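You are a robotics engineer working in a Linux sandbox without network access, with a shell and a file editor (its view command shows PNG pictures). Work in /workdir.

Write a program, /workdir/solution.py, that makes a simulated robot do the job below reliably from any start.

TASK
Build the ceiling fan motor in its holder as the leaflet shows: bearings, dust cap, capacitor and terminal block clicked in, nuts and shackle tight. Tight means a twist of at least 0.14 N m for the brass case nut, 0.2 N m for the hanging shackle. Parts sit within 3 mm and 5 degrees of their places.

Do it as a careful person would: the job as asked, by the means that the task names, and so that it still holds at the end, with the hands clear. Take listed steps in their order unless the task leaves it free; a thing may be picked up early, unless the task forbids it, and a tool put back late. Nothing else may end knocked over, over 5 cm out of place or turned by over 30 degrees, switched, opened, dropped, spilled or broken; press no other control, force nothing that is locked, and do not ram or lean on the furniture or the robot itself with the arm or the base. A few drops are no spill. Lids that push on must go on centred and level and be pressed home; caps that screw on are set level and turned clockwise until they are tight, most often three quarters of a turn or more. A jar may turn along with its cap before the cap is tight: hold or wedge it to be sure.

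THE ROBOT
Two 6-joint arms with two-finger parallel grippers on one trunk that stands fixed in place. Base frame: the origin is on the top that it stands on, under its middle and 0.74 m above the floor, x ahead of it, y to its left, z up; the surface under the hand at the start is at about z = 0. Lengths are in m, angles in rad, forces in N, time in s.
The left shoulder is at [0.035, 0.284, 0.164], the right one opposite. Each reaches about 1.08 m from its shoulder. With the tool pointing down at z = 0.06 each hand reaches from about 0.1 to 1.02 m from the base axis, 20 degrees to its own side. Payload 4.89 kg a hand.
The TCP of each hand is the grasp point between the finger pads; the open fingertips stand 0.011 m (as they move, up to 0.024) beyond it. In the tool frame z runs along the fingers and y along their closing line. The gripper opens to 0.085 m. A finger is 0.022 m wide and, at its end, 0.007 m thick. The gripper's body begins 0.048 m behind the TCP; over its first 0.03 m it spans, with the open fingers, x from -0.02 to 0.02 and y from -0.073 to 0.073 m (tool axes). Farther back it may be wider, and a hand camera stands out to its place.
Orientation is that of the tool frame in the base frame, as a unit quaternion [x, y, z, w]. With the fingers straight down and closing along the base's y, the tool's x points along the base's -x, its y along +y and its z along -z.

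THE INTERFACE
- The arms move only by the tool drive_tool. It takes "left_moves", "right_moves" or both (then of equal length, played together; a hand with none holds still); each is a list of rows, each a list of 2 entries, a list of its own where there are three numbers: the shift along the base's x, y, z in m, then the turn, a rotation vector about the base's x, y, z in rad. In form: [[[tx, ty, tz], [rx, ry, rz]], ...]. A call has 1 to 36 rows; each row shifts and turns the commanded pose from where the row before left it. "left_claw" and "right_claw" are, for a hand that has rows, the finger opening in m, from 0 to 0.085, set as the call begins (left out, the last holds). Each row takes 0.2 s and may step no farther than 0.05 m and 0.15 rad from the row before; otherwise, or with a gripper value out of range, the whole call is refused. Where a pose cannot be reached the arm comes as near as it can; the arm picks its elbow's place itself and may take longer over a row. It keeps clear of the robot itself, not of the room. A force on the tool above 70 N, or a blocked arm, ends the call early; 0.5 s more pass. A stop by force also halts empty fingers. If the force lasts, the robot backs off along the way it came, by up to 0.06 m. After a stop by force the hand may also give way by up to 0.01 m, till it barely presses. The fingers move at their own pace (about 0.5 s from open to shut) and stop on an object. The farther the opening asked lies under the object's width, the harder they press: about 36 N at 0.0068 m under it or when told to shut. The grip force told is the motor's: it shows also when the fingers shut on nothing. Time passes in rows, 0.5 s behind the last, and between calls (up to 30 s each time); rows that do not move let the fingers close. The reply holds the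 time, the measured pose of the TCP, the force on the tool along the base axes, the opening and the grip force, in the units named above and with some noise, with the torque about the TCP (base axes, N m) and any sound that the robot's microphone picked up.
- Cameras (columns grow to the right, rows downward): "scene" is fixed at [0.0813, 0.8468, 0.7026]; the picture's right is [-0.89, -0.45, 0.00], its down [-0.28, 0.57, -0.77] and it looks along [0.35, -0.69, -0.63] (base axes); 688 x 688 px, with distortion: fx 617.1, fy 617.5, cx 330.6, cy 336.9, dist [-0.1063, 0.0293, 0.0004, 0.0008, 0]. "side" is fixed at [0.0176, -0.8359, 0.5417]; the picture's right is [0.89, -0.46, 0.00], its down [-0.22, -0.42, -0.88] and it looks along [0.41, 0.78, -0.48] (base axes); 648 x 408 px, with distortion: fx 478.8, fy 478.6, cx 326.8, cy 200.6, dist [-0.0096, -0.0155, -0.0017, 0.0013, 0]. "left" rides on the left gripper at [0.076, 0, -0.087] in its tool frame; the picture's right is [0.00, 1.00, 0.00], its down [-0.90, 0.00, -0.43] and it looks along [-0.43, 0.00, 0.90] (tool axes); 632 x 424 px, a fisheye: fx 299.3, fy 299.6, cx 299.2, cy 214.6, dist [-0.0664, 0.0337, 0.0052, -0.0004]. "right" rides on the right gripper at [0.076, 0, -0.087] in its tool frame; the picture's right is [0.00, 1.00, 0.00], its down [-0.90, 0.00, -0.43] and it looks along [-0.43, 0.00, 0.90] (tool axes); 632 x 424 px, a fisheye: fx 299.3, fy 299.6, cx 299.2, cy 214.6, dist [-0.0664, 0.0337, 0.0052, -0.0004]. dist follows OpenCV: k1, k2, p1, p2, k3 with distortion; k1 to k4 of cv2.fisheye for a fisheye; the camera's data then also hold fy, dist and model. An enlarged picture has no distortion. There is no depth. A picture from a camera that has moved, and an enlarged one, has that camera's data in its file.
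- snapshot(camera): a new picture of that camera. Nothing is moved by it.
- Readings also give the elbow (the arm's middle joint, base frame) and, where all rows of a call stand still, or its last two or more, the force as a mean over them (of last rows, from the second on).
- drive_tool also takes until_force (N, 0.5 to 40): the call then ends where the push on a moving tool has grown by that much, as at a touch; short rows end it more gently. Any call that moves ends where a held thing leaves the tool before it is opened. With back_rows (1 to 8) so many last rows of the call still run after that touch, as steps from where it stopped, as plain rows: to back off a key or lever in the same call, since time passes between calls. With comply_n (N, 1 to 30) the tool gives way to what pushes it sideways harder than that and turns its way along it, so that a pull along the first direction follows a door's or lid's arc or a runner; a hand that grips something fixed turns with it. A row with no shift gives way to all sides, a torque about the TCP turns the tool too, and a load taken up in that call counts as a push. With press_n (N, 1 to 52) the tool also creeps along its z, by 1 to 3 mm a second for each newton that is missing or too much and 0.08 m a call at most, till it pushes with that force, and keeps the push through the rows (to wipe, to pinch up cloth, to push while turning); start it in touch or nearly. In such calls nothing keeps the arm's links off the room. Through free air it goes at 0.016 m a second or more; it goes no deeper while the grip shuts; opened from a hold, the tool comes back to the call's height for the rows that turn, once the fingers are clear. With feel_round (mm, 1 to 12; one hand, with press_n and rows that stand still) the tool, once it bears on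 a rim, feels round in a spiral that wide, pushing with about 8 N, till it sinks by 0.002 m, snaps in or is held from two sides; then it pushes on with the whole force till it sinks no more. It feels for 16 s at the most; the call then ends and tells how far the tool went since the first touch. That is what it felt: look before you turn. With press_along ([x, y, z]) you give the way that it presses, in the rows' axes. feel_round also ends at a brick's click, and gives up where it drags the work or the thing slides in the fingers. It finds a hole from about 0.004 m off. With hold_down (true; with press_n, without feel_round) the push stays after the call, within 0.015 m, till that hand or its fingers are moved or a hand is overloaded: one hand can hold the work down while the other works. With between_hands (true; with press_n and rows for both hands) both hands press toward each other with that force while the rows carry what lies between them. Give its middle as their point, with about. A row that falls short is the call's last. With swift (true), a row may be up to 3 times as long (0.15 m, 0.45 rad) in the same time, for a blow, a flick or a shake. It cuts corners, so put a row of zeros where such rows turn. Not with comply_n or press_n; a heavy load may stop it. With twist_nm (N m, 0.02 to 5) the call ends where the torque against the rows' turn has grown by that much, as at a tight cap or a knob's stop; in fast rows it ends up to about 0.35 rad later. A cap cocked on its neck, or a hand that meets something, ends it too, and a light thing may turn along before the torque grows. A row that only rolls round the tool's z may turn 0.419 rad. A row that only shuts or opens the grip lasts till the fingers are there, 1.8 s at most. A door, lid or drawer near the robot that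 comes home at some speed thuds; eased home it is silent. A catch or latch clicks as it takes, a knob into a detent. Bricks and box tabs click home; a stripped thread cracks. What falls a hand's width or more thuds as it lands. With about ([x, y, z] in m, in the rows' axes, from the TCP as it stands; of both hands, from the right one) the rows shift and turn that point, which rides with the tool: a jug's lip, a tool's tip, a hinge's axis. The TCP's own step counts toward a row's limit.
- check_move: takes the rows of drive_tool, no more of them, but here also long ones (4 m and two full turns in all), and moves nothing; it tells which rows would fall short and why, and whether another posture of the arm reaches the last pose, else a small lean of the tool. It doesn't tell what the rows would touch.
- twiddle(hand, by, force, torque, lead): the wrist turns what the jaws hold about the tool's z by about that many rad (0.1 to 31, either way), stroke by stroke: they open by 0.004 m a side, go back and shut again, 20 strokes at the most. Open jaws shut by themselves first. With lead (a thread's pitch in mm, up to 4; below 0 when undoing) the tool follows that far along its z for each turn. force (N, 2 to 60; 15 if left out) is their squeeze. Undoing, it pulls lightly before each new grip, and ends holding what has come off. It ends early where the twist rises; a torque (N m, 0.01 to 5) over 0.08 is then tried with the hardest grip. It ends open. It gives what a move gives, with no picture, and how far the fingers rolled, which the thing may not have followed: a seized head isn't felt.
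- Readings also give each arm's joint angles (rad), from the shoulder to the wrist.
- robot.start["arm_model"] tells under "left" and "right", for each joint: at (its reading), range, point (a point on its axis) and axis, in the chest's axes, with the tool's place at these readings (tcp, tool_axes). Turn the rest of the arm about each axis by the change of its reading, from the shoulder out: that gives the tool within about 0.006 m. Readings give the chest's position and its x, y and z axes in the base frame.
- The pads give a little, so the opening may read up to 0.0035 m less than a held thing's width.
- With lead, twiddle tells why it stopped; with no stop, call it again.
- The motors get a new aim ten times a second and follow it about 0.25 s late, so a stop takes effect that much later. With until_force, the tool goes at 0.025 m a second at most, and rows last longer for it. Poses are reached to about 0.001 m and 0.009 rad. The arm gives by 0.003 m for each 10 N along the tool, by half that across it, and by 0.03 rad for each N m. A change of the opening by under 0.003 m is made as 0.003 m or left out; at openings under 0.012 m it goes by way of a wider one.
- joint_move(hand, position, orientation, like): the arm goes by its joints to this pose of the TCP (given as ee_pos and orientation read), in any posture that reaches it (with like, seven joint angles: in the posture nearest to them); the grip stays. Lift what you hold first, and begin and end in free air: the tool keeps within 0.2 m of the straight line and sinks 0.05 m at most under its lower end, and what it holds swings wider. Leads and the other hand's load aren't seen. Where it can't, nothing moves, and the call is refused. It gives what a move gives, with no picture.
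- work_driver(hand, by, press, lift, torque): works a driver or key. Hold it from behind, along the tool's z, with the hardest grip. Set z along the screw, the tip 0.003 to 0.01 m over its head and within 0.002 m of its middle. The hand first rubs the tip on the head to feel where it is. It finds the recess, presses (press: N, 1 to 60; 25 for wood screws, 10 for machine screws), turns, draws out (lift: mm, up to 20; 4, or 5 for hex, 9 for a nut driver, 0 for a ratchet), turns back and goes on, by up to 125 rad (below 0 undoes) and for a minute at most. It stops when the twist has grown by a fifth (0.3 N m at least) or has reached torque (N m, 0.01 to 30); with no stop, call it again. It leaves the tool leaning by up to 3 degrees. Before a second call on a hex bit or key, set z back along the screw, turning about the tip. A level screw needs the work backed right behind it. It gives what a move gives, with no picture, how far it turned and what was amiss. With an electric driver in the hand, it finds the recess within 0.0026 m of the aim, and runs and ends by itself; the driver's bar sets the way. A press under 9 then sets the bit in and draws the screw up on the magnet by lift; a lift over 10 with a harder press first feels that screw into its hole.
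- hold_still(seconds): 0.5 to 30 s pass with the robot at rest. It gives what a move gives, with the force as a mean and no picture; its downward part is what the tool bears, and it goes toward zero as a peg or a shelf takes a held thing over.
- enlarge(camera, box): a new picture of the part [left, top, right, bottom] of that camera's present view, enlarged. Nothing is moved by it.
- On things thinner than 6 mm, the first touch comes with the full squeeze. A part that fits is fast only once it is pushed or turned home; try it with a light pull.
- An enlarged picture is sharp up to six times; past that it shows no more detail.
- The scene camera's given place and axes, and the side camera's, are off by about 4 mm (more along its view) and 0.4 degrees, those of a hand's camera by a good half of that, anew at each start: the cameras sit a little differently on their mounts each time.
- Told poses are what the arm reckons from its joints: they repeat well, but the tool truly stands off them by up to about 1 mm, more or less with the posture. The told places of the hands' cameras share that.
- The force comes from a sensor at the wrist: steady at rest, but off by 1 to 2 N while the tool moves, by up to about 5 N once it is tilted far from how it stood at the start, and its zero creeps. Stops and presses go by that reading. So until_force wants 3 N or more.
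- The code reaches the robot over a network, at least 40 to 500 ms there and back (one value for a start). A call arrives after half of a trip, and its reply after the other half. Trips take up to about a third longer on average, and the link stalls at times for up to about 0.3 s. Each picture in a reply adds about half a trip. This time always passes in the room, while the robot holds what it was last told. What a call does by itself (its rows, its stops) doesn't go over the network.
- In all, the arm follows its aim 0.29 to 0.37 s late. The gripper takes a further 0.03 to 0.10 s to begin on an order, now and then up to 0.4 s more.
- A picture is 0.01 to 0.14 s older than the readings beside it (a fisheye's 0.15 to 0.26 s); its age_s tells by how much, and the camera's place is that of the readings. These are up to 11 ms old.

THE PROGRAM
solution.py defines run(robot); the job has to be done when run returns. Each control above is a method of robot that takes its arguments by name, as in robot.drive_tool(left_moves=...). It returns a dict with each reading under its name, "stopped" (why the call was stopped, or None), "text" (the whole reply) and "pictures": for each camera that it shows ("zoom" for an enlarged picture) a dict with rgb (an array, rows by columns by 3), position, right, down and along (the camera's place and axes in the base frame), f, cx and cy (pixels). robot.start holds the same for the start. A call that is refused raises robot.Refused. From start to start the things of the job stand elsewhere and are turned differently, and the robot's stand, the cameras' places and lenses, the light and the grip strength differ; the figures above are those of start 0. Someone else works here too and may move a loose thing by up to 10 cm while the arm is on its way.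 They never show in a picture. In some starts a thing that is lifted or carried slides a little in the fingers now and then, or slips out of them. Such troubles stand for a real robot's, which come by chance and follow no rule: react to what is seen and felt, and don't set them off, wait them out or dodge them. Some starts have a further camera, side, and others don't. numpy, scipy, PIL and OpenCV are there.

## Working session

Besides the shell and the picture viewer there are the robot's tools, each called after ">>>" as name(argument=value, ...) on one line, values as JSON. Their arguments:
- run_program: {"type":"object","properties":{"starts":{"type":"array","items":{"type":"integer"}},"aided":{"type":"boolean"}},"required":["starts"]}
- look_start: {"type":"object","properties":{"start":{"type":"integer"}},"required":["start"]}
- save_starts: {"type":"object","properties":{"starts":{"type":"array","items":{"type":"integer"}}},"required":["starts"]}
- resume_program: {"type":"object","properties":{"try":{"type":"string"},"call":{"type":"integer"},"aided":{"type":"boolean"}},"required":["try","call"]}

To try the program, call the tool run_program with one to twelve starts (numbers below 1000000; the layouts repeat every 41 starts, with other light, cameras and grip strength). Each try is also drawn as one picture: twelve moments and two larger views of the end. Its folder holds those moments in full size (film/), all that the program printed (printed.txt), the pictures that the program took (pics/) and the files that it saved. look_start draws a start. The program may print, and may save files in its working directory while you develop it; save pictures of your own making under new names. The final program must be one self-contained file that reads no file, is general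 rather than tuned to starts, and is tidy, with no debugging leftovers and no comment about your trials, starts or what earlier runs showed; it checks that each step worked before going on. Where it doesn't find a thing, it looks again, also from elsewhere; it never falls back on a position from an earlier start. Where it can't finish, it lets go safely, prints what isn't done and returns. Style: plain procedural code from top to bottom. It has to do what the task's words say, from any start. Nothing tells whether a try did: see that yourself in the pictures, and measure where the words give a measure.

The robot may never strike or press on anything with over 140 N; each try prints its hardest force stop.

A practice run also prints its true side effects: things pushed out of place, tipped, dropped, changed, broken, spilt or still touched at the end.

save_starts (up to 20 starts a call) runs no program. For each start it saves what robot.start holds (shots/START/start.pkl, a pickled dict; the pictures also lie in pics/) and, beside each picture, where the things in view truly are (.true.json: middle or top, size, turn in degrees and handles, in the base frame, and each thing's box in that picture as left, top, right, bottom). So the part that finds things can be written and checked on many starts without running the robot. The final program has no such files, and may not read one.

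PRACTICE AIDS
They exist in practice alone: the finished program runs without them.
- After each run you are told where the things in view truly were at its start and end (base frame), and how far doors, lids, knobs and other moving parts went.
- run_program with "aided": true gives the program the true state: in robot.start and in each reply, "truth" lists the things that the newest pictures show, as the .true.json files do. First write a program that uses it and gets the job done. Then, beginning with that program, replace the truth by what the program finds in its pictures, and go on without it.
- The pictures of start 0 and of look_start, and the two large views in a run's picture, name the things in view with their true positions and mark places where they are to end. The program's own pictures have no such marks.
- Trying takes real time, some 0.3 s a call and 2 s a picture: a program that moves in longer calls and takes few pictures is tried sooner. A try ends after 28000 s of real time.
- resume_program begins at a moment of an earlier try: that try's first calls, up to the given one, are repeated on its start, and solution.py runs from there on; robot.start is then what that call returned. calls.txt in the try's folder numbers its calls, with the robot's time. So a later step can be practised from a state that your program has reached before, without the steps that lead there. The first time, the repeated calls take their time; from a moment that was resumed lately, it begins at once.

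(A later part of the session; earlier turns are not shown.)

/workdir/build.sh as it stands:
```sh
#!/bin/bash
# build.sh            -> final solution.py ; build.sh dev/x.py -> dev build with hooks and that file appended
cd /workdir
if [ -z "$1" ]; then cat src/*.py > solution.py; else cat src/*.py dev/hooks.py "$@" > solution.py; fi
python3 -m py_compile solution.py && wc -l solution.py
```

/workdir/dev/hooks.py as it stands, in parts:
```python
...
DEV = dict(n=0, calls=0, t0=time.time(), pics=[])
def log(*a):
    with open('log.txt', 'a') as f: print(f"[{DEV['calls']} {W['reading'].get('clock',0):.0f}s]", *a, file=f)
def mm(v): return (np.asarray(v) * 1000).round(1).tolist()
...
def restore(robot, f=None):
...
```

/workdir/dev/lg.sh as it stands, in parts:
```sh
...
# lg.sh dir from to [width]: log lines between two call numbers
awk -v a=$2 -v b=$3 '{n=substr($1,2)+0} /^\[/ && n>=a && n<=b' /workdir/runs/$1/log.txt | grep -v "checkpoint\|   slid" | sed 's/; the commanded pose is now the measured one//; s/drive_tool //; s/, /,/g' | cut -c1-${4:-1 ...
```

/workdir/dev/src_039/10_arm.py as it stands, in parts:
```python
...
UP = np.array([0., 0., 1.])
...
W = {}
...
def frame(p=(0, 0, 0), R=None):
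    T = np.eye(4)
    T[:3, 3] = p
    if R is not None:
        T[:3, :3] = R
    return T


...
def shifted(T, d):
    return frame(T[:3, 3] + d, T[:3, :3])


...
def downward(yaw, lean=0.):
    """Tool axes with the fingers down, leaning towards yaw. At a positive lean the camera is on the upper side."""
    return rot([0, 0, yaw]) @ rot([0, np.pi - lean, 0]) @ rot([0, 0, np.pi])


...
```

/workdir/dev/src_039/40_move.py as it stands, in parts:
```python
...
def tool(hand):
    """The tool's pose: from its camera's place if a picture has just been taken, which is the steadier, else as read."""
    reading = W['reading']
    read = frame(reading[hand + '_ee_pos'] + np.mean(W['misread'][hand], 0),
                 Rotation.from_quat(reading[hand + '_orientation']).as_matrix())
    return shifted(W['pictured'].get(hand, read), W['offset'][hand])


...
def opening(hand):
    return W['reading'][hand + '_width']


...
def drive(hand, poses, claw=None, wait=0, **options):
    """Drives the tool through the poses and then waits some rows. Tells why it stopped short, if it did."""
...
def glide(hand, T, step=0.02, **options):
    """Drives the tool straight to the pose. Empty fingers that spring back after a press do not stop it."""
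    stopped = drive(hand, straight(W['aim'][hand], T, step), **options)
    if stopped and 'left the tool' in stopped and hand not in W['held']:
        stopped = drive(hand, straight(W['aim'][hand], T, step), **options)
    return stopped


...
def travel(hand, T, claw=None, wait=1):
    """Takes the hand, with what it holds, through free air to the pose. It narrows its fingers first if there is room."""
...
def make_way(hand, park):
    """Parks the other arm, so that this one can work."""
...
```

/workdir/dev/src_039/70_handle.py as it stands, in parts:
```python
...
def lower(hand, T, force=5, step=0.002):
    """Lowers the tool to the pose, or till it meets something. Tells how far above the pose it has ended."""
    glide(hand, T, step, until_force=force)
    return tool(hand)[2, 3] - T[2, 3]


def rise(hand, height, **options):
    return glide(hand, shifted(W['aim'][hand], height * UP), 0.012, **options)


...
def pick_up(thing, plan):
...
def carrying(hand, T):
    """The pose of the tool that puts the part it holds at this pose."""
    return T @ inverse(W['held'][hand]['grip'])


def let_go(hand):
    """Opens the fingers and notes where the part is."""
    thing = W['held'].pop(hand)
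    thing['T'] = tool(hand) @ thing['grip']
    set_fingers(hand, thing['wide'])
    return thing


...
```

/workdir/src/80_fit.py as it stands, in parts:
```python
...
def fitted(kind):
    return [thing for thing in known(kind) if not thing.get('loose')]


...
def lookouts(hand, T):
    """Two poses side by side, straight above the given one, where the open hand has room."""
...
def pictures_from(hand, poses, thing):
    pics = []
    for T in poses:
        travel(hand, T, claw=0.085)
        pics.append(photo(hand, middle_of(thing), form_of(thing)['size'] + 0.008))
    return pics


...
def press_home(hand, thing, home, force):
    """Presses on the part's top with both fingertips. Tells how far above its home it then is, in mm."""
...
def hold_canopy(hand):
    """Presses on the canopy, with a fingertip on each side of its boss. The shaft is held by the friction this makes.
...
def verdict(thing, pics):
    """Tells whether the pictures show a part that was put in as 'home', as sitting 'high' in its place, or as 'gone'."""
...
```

```bash
cd /workdir; cat runs/044_start15/log.txt | sed 's/, /,/g; s/; the commanded pose is now the measured one//' | cut -c1-200; cat /tmp/t31.txt
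```

```text
[893 2326s] window 2.700000000000001 2.800000000000001
[894 2328s] stroke 0.5 23.6 [-0.6 -0.3 -0.2]
[895 2330s] stroke 2.8 26.9 [-0.5 -0.6  0.3]
[896 2333s] stroke -0.3 42.0 [-1.4 -0.3 -0.1]
[897 2336s] stroke 2.8 27.2 [-0.7  0.1 -0.3]
[898 2339s] stroke -0.3 42.3 [-0.8 -0.2 -0.1]
[899 2342s] stroke 2.8 26.9 [-0.7  0.   0. ]
[900 2345s] stroke -0.3 41.7 [-1.1  0.3 -0.3]
[901 2348s] stroke 2.8 26.9 [-0.7 -0.1  0.5]
[902 2351s] stroke -0.3 42.0 [-0.3 -0.5 -0.1]
[903 2354s] stroke 2.8 27.2 [-0.4  0.  -0.3]
[904 2356s] stroke -0.3 42.3 [-0.8 -0.1  0.1]
[905 2359s] stroke 2.8 26.9 [-1.1  0.  -0.6]
[906 2362s] stroke -0.3 41.7 [-0.6 -0.8 -0.2]
[907 2365s] stroke 2.8 27.2 [-0.5 -0.1 -0.3]
[908 2368s] stroke -0.3 42.0 [-0.7 -0.6 -0.6]
[909 2371s] stroke 2.8 27.2 [-1.1 -0.5 -0.1]
[910 2374s] stroke -0.3 42.3 [-0.7 -0.1 -0.6]
[911 2377s] stroke 2.8 26.9 [-0.9 -0.1  0.2]
[912 2380s] stroke -0.3 42.0 [-1.2 -0.1 -0.1]
[917 2384s] sight shackle p211 0.6 [0.1,0.0,0.1] [-0.0,0.1,27.2]
[917 2384s] shackle height 0.1 147.2
[922 2409s]    drive_tool {'press_n': 52,'press_along': [0,0,-1],'hold_down': True} -> ['heard: pop'] [367.1,-104.7,165.3] F [-7.9,3.0,54.6] M [-0.77,0.14,0.7] w 0.0553
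[925 2414s] cheeks 27.2 [-0.9,-0.1,-0.0] [0.1 0.3 0.2] [-7.7  2.6 54.7]
[926 2417s]    drive_tool {'press_n': 48} -> [] [366.2,-119.0,232.3] F [-5.6,-2.3,47.8] M [-0.14,0.11,-0.01] w 0.0269
[927 2418s] twist 0.075 26.9 [0.6,0.5,-3.2] [-5.7 -1.6 48.4] [-5.2  2.  53.9]
[928 2420s] twist 0.065 26.9 [0.6,0.6,-3.3] [-5.7 -1.7 48.3] [-5.5  2.  53.9]
[929 2421s] twist 0.075 26.9 [0.7,0.7,-3.3] [-5.6 -1.6 48.6] [-5.2  2.  54. ]
[930 2422s] twist 0.085 26.9 [0.7,0.8,-3.3] [-6.  -1.9 48.3] [-5.1  2.1 53.8]
[931 2423s] twist 0.095 26.9 [0.7,0.6,-3.4] [-5.  -0.9 45.8] [-5.2  1.3 53.9]
[932 2424s] twist 0.105 26.9 [0.8,0.7,-3.4] [-5.3 -1.3 46.1] [-5.2  1.7 54.1]
[933 2425s] twist 0.105 26.9 [0.8,0.7,-3.5] [-4.9 -1.  45.5] [-4.9  2.3 54.1]
[934 2426s] twist 0.135 26.9 [0.8,0.5,-3.5] [-5.2 -1.1 46.2] [-5.2  1.7 54.1]
[935 2427s] twist 0.135 26.9 [0.8,0.8,-3.5] [-5.  -1.8 45.9] [-6.   2.7 51.7]
[936 2428s] twist 0.155 26.9 [0.7,0.6,-3.6] [-5.1 -1.2 46. ] [-6.2  2.5 52. ]
[937 2430s] twist 0.155 26.9 [0.8,0.7,-3.6] [-4.8 -1.7 45.6] [-6.6  2.8 52. ]
[938 2431s] twist 0.205 26.9 [0.9,0.4,-3.6] [-4.5 -1.3 45. ] [-5.7  3.  52.3]
[939 2433s]    drive_tool {'press_n': 2} -> [] [365.8,-119.9,232.0] F [0.2,1.7,1.1] M [0.08,-0.34,0.05] w 0.0269
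[942 2437s]    drive_tool {} -> ['stopped in row 2 (left hand): the held thing left the tool'] [367.3,-105.8,166.9] F [-4.5,2.1,2.7] M [-0.1,-0.34,0.71] w 0.0541
[949 2445s] sight shackle p213 0.67 [0.3,0.4,-1.1] [-0.1,-0.1,-55.0]
[949 2445s] shackle height -1.1 65.1
[954 2461s]    drive_tool {'press_n': 52,'press_along': [0,0,-1],'hold_down': True} -> [] [367.3,-106.6,164.8] F [-8.5,0.7,50.7] M [-0.66,0.19,0.75] w 0.06
[957 2467s] cheeks 27.2 [-0.4,0.3,0.1] [ 1.8 -1.2  1.6] [-10.4   4.1  52. ]
[958 2469s]    drive_tool {'press_n': 48} -> [] [366.7,-117.7,232.1] F [-3.5,-3.3,47.4] M [-0.02,0.05,-0.04] w 0.0272
[959 2471s] twist 0.19 27.2 [0.9,1.1,-2.3] [-2.6 -2.1 47.2] [-7.5  5.2 51.1]
[960 2472s] twist 0.2 27.2 [1.0,1.4,-2.4] [-2.9 -4.2 47.6] [-7.6  6.8 51.4]
[961 2473s] twist 0.22 27.2 [1.1,1.1,-2.4] [-2.3 -3.  47.6] [-7.3  5.7 51. ]
[962 2474s] twist 0.25 26.9 [1.3,0.9,-2.5] [-3.1 -4.2 47.7] [-6.8  5.7 51.2]
[963 2475s] twist 0.29 26.9 [1.2,0.8,-2.5] [-3.4 -3.7 47.9] [-7.3  5.3 51.4]
[964 2476s] twist 0.27 26.9 [1.3,0.7,-2.5] [-2.8 -4.3 47.3] [-7.6  5.8 51.1]
[965 2477s] twist 0.33 26.9 [1.6,0.3,-2.6] [-3.  -3.7 47.2] [-7.1  5.5 50.9]
[966 2478s] twist 0.34 26.9 [1.3,0.4,-2.6] [-1.3 -4.3 47.2] [-7.5  6.  50.8]
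[967 2480s] twist 0.35 26.9 [1.4,0.4,-2.6] [-1.1 -4.4 46.9] [-8.   6.1 50.9]
[968 2481s] twist 0.36 26.9 [1.4,0.3,-2.7] [-0.8 -4.8 46.9] [-7.9  6.5 50.5]
[969 2482s] twist 0.37 26.9 [1.9,-0.1,-2.9] [-3.6 -5.7 48. ] [-6.6  6.1 51.5]
[970 2483s] twist 0.42 26.9 [1.9,-0.1,-2.9] [-3.  -6.9 47.5] [-7.4  6.3 50.7]
[971 2485s]    drive_tool {'press_n': 2} -> [] [366.3,-119.9,231.9] F [2.5,-2.7,1.1] M [-0.01,-0.25,0.19] w 0.0269
[974 2490s]    drive_tool {} -> ['stopped in row 2 (left hand): the held thing left the tool'] [367.7,-106.2,166.6] F [-5.5,2.0,0.1] M [-0.15,-0.29,0.75] w 0.0544
[981 2497s] sight shackle p215 0.68 [0.6,-0.3,-0.1] [0.1,0.2,44.1]
[981 2497s] verdict home
rss0 106
red bearing true [328.0, -297.0, 5.0] spots [[321.9, -296.7, 10.0]] guesses [(0.93, [327.9, -296.5, 4.9])]
[('p015', array([  9., 485.]), np.uint8(1)), ('p019', array([305., 485.]), np.uint8(0)), ('p020', array([305.,  73.]), np.uint8(1)), ('p022', array([618., 420.]), np.uint8(1))]
blue bearing true [192.0, -514.0, 6.0] spots [] guesses []
[('p022', array([323., 229.]), np.uint8(1))]
[('case', 0.8), ('holder', 0), ('cover', 0.85), ('canopy', 0.75), ('stator', 0.46), ('rotor ring', 0.89), ('carrier plate', 0.83), ('red bearing', 0.93), ('dust cap', 0.88), ('tray', 0.63), ('stand', 0.52), ('washer', 0.95), ('washer', 0.95), ('washer', 0.91), ('spacer', 0.84), ('capacitor', 0.83), ('terminal block', 0.75), ('nut', 0.73), ('nut', 0.63), ('nut', 0.63), ('sleeve', 0.58), ('shackle', 0.5)]
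rss 549 layers MB 403 15.69867491722107
rss0 106
blue bearing true [568.0, -282.0, 6.0] spots [] guesses []
[('p020', array([209., 501.]), np.uint8(1)), ('p021', array([485., 446.]), np.uint8(1))]
red bearing true [374.0, -494.0, 5.0] spots [] guesses []
[('p021', array([207., 161.]), np.uint8(1)), ('p022', array([221., 482.]), np.uint8(0))]
[('case', 0.8), ('holder', 0), ('cover', 0.85), ('canopy', 0.79), ('stator', 0.5), ('rotor ring', 0.88), ('carrier plate', 0.7), ('dust cap', 0.67), ('tray', 0.71), ('stand', 0), ('washer', 0.96), ('washer', 0.96), ('washer', 0.93), ('capacitor', 0.89), ('spacer', 0.86), ('nut', 0.75), ('terminal block', 0.67), ('shackle', 0.62), ('nut', 0.6), ('nut', 0.59), ('sleeve', 0.45)]
rss 543 layers MB 400 15.71991753578186
```

```bash
cd /workdir
cat > dev/e32.py <<'EOF'
def both(tag):
    r = W['reading']
    log(tag, 'R', mm(tool('right')[:3, 3]), r['right_ft_force'], r['right_torque'], mm(opening('right')), 'L', mm(tool('left')[:3, 3]), r['left_ft_force'], r['left_torque'], mm(opening('left')))
_call3 = call
def call(name, **a):
    r = _call3(name, **a)
    if 'pop' in r['text']: DEV['pop'] = True
    return r
def run(robot):
    try:
        restore(robot)
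        sh = W['held']['right']
        rise('right', 0.03)
        travel('right', carrying('right', shifted(sh['plan']['T'], 0.03 * UP)))
        lower('right', carrying('right', shifted(sh['plan']['T'], -0.003 * UP)), 4, 0.002); let_go('right'); rise('right', 0.06)
        for hand in ('right', 'left', 'right'):
            if DEV.get('pop'): break
            make_way(hand, 1)
            away = hold_canopy(hand); both('pressed')
            for i in range(2):
                if DEV.get('pop'): break
                drive(hand, [shifted(W['aim'][hand], -0.001 * UP)], wait=2); both('deeper')
            rise(hand, 0.02); glide(hand, away)
        log('POP', DEV.get('pop'))
        c = fitted('canopy')[0]; plan = c['plan']; hand = plan['hand']
        pick_up(c, dict(plan, T=c['T'])); rise(hand, 0.055)
        travel(hand, carrying(hand, shifted(plan['T'], 0.03 * UP)))
        lower(hand, carrying(hand, shifted(plan['T'], -0.003 * UP)), 4, 0.002); let_go(hand); rise(hand, 0.06)
        for kind in ('capacitor', 'terminal block'):
            t = fitted(kind)[0]; hand = t['plan']['hand']
            make_way(hand, t['plan']['park']); P = lookouts(hand, t['hold'])
            log(kind, verdict(t, pictures_from(hand, P[::2], t)))
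            travel(hand, P[1], claw=t['wide']); W['heard'] = False
            press_home(hand, t, t['T'], 42); rise(hand, 0.08)
        if not DEV.get('pop'):
            hand = 'right'; make_way(hand, 1)
            T = frame((0.3665, -0.1195 - 0.022, 0.19), downward(np.pi))
            travel(hand, shifted(T, 0.03 * UP), claw=0.); glide(hand, T, 0.005, until_force=5, wait=3); both('beside')
            glide(hand, shifted(T, (0, 0.02, 0)), 0.001, until_force=3); both('touch')
            for i in range(12):
                drive(hand, [shifted(W['aim'][hand], (0, 0.0008, 0))], wait=2); both('push')
                if DEV.get('pop'): break
    except Exception:
        log('FATAL', traceback.format_exc())
EOF
./build.sh dev/e32.py
```

```text
2453 solution.py
```

>>> resume_program(try="039_start15", call=890)

```text
start 15: the program ran to its end; ended at 2463 s after 56 calls; force stops 0; side effects: none; picture: runs/045_start15/film.png
truly, at the start (base frame, m): bright rotor ring middle [0.391, 0.263, 0.01], turned 93.0 degrees; rewound stator middle [0.461, -0.311, 0.082], turned -86.0 degrees; brass spacer middle [0.414, -0.561, 0.007], turned -86.0 degrees; small copper-brown cover middle [0.431, 0.071, 0.019], turned -88.0 degrees; case washer middle [0.438, -0.409, 0.021], turned -90.0 degrees; case washer middle [0.438, -0.455, 0.021], turned -90.0 degrees; case washer middle [0.438, -0.501, 0.021], turned -90.0 degrees; blue carrier plate middle [0.243, 0.142, 0.014], turned -40.0 degrees; black rubber sleeve middle [0.562, -0.42, 0.014], turned -84.0 degrees; copper-brown canopy middle [0.214, 0.021, 0.034], turned 0.0 degrees; red-sealed bearing middle [0.2, -0.154, 0.005], turned -56.0 degrees; brass case nut middle [0.207, -0.157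, 0.02], turned -170.0 degrees; brass case nut middle [0.507, -0.201, 0.01], turned -87.0 degrees; brass case nut middle [0.218, -0.207, 0.01], turned 82.0 degrees; blue-sealed bearing middle [0.133, -0.301, 0.006], turned 175.0 degrees; steel dust cap middle [0.26, -0.399, 0.006], turned 8.0 degrees
truly, at the end (base frame, m): rewound stator middle [0.366, -0.12, 0.099], turned -50.0 degrees; small copper-brown cover middle [0.366, -0.12, 0.063], turned 149.0 degrees; case washer middle [0.439, -0.121, 0.05], turned -145.0 degrees; case washer middle [0.328, -0.182, 0.05], turned 49.0 degrees; case washer middle [0.331, -0.056, 0.05], turned 128.0 degrees; blue carrier plate middle [0.366, -0.12, 0.108], turned -125.0 degrees; black rubber sleeve middle [0.366, -0.121, 0.135], turned 131.0 degrees; copper-brown canopy middle [0.214, 0.021, 0.034], turned -4.0 degrees; brass case nut middle [0.439, -0.121, 0.065], turned 33.0 degrees; brass case nut middle [0.33, -0.056, 0.065], turned -175.0 degrees; brass case nut middle [0.328, -0.183, 0.065], turned -47.0 degrees; steel dust cap middle [0.366, -0.12, 0.082], turned -38.0 degrees; white can capacitor middle [0.351, -0.141, 0.118], turned -158.0 degrees; terminal block middle [0.38, -0.101, 0.106], turned 55.0 degrees; hanging shackle middle [0.604, -0.426, 0.027], turned -89.0 degrees; small motor housing middle [0.366, -0.12, 0.038], turned -91.0 degrees
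```

```bash
cd /workdir; cat runs/045_start15/log.txt | sed 's/, /,/g; s/; the commanded pose is now the measured one//' | cut -c1-220
```

```text
[901 2359s]    drive_tool {'press_n': 52,'press_along': [0,0,-1],'hold_down': True} -> ['heard: pop'] [369.7,-132.1,166.1] F [-6.8,0.0,51.7] M [0.69,0.38,-0.21] w 0.0553
[901 2359s] pressed R [370.2,-132.4,165.9] [-6.8,0.0,51.7] [0.69,0.38,-0.21] 55.3 L [221.8,816.5,366.4] [1.0,-0.2,1.0] [0.05,0.15,0.0] 85.2
[902 2361s]    drive_tool {} -> ['stopped in row 2 (right hand): the held thing left the tool'] [367.6,-131.7,172.9] F [-2.6,-0.6,-0.7] M [0.14,-0.12,-0.26] w 0.0559
[904 2364s] POP True
[908 2378s] hover canopy p211 [0.58 0.58] here [0.1,-0.7,0.3] [-0.1,-0.3,-0.1] best [0.2,-0.8,0.3]
[910 2384s] gripped [-0.2,-0.5,0.0] width 29.2 29.6 31.8 [-1.   0.8  1.3]
[921 2410s] sight capacitor p212 0.78 [-0.6,1.0,-1.0] [0.1,-1.0,-0.6]
[921 2410s] capacitor home
[922 2412s] press pose [1.5,np.float32(-1.1),1.5,np.float32(-2.0),1.5,1.5,np.float32(-2.0),np.float32(-1.3),np.float32(-2.0)] 0.0 1.5
[926 2422s] press touch -1.1
[927 2425s]    drive_tool {'press_n': 42,'press_along': [0,0,-1]} -> [] [351.2,-142.2,157.4] F [-5.6,0.7,41.7] M [0.35,0.37,0.1] w 0.0148
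[927 2425s] pressed [0.1,-2.1,-2.2]
[930 2430s] height after press -1.1 False
[936 2443s] sight terminal block p214 0.72 [1.4,-0.2,-1.6] [1.1,1.5,-2.3]
[936 2443s] terminal block home
[937 2445s] press pose [np.float32(-2.0),np.float32(-0.6),np.float32(-2.0),1.5,np.float32(-2.0),np.float32(-2.0),1.5,np.float32(-2.0),np.float32(-2.0)] 0.0 1.5
[941 2454s] press touch -0.0
[942 2456s]    drive_tool {'press_n': 42,'press_along': [0,0,-1]} -> [] [383.4,-92.6,136.8] F [-6.4,-1.8,42.5] M [-0.46,0.25,-0.13] w 0.0015
[942 2456s] pressed [1.4,0.8,-1.6]
[945 2460s] height after press -0.4 False
```

```bash
cd /workdir && wc -l src/*.py && cat build.sh && ls dev runs
```

```text
   190 src/10_arm.py
   155 src/20_shapes.py
   219 src/30_sight.py
   203 src/35_find.py
   342 src/40_move.py
   318 src/50_look.py
   203 src/60_grip.py
   137 src/70_handle.py
   401 src/80_fit.py
   203 src/90_job.py
  2371 total
#!/bin/bash
# build.sh            -> final solution.py ; build.sh dev/x.py -> dev build with hooks and that file appended
cd /workdir
if [ -z "$1" ]; then cat src/*.py > solution.py; else cat src/*.py dev/hooks.py "$@" > solution.py; fi
python3 -m py_compile solution.py && wc -l solution.py
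dev:
base0.py
chk.pkl
common.py
e1.py
e10.py
e11.py
e12.py
e2.py
e20.py
e21.py
e3.py
e30.py
e31.py
e32.py
e4.py
e5.py
e6.py
e7.py
e8.py
e9.py
f13.py
found0.pkl
found1.pkl
found10.pkl
found11.pkl
found12.pkl
found2.pkl
found3.pkl
found4.pkl
found5.pkl
found6.pkl
found7.pkl
found8.pkl
found9.pkl
go.py
hooks.py
hough.py
kin.py
last.sh
leaflet.png
lg.sh
lib.py
m.png
m1.py
m2.png
m2.py
m3.py
m4.py
m5.py
meas.py
mont.py
ortho.py
plot.py
q.py
show.py
sim.py
src_036
src_039
sub.py
t1.py
t10.py
t11.py
t12.py
t13.py
t14.py
t15.py
t16.py
t17.py
t18.py
t19.py
t2.py
t20.py
t21.py
t22.py
t23.py
t24.py
t25.py
t26.py
t27.py
t28.py
t29.py
t3.py
t30.py
t31.py
t4.py
t5.py
t6.py
t7.py
t8.py
t9.py
truth.py

runs:
002_start0
003_start0
004_start0
005_start0
006_start0
007_start0
008_start1
008_start10
008_start11
008_start12
008_start2
008_start3
008_start4
008_start5
008_start6
008_start7
008_start8
008_start9
009_start0
009_start6
010_start6
011_start0
011_start7
012_start0
013_start0
014_start0
015_start0
016_start0
017_start0
018_start0
019_start0
020_start0
021_start0
022_start0
023_start0
024_start0
025_start0
026_start0
027_start0
028_start0
029_start0
030_start0
031_start0
032_start0
033_start0
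034_start0
035_start0
036_start1
036_start10
036_start11
036_start12
036_start2
036_start3
036_start4
036_start5
036_start6
036_start7
036_start8
036_start9
037_start0
037_start2
038_start0
039_start10
039_start11
039_start13
039_start14
039_start15
039_start16
039_start17
039_start4
039_start5
039_start6
039_start8
039_start9
040_start15
041_start15
042_start15
043_start15
044_start15
045_start15
```

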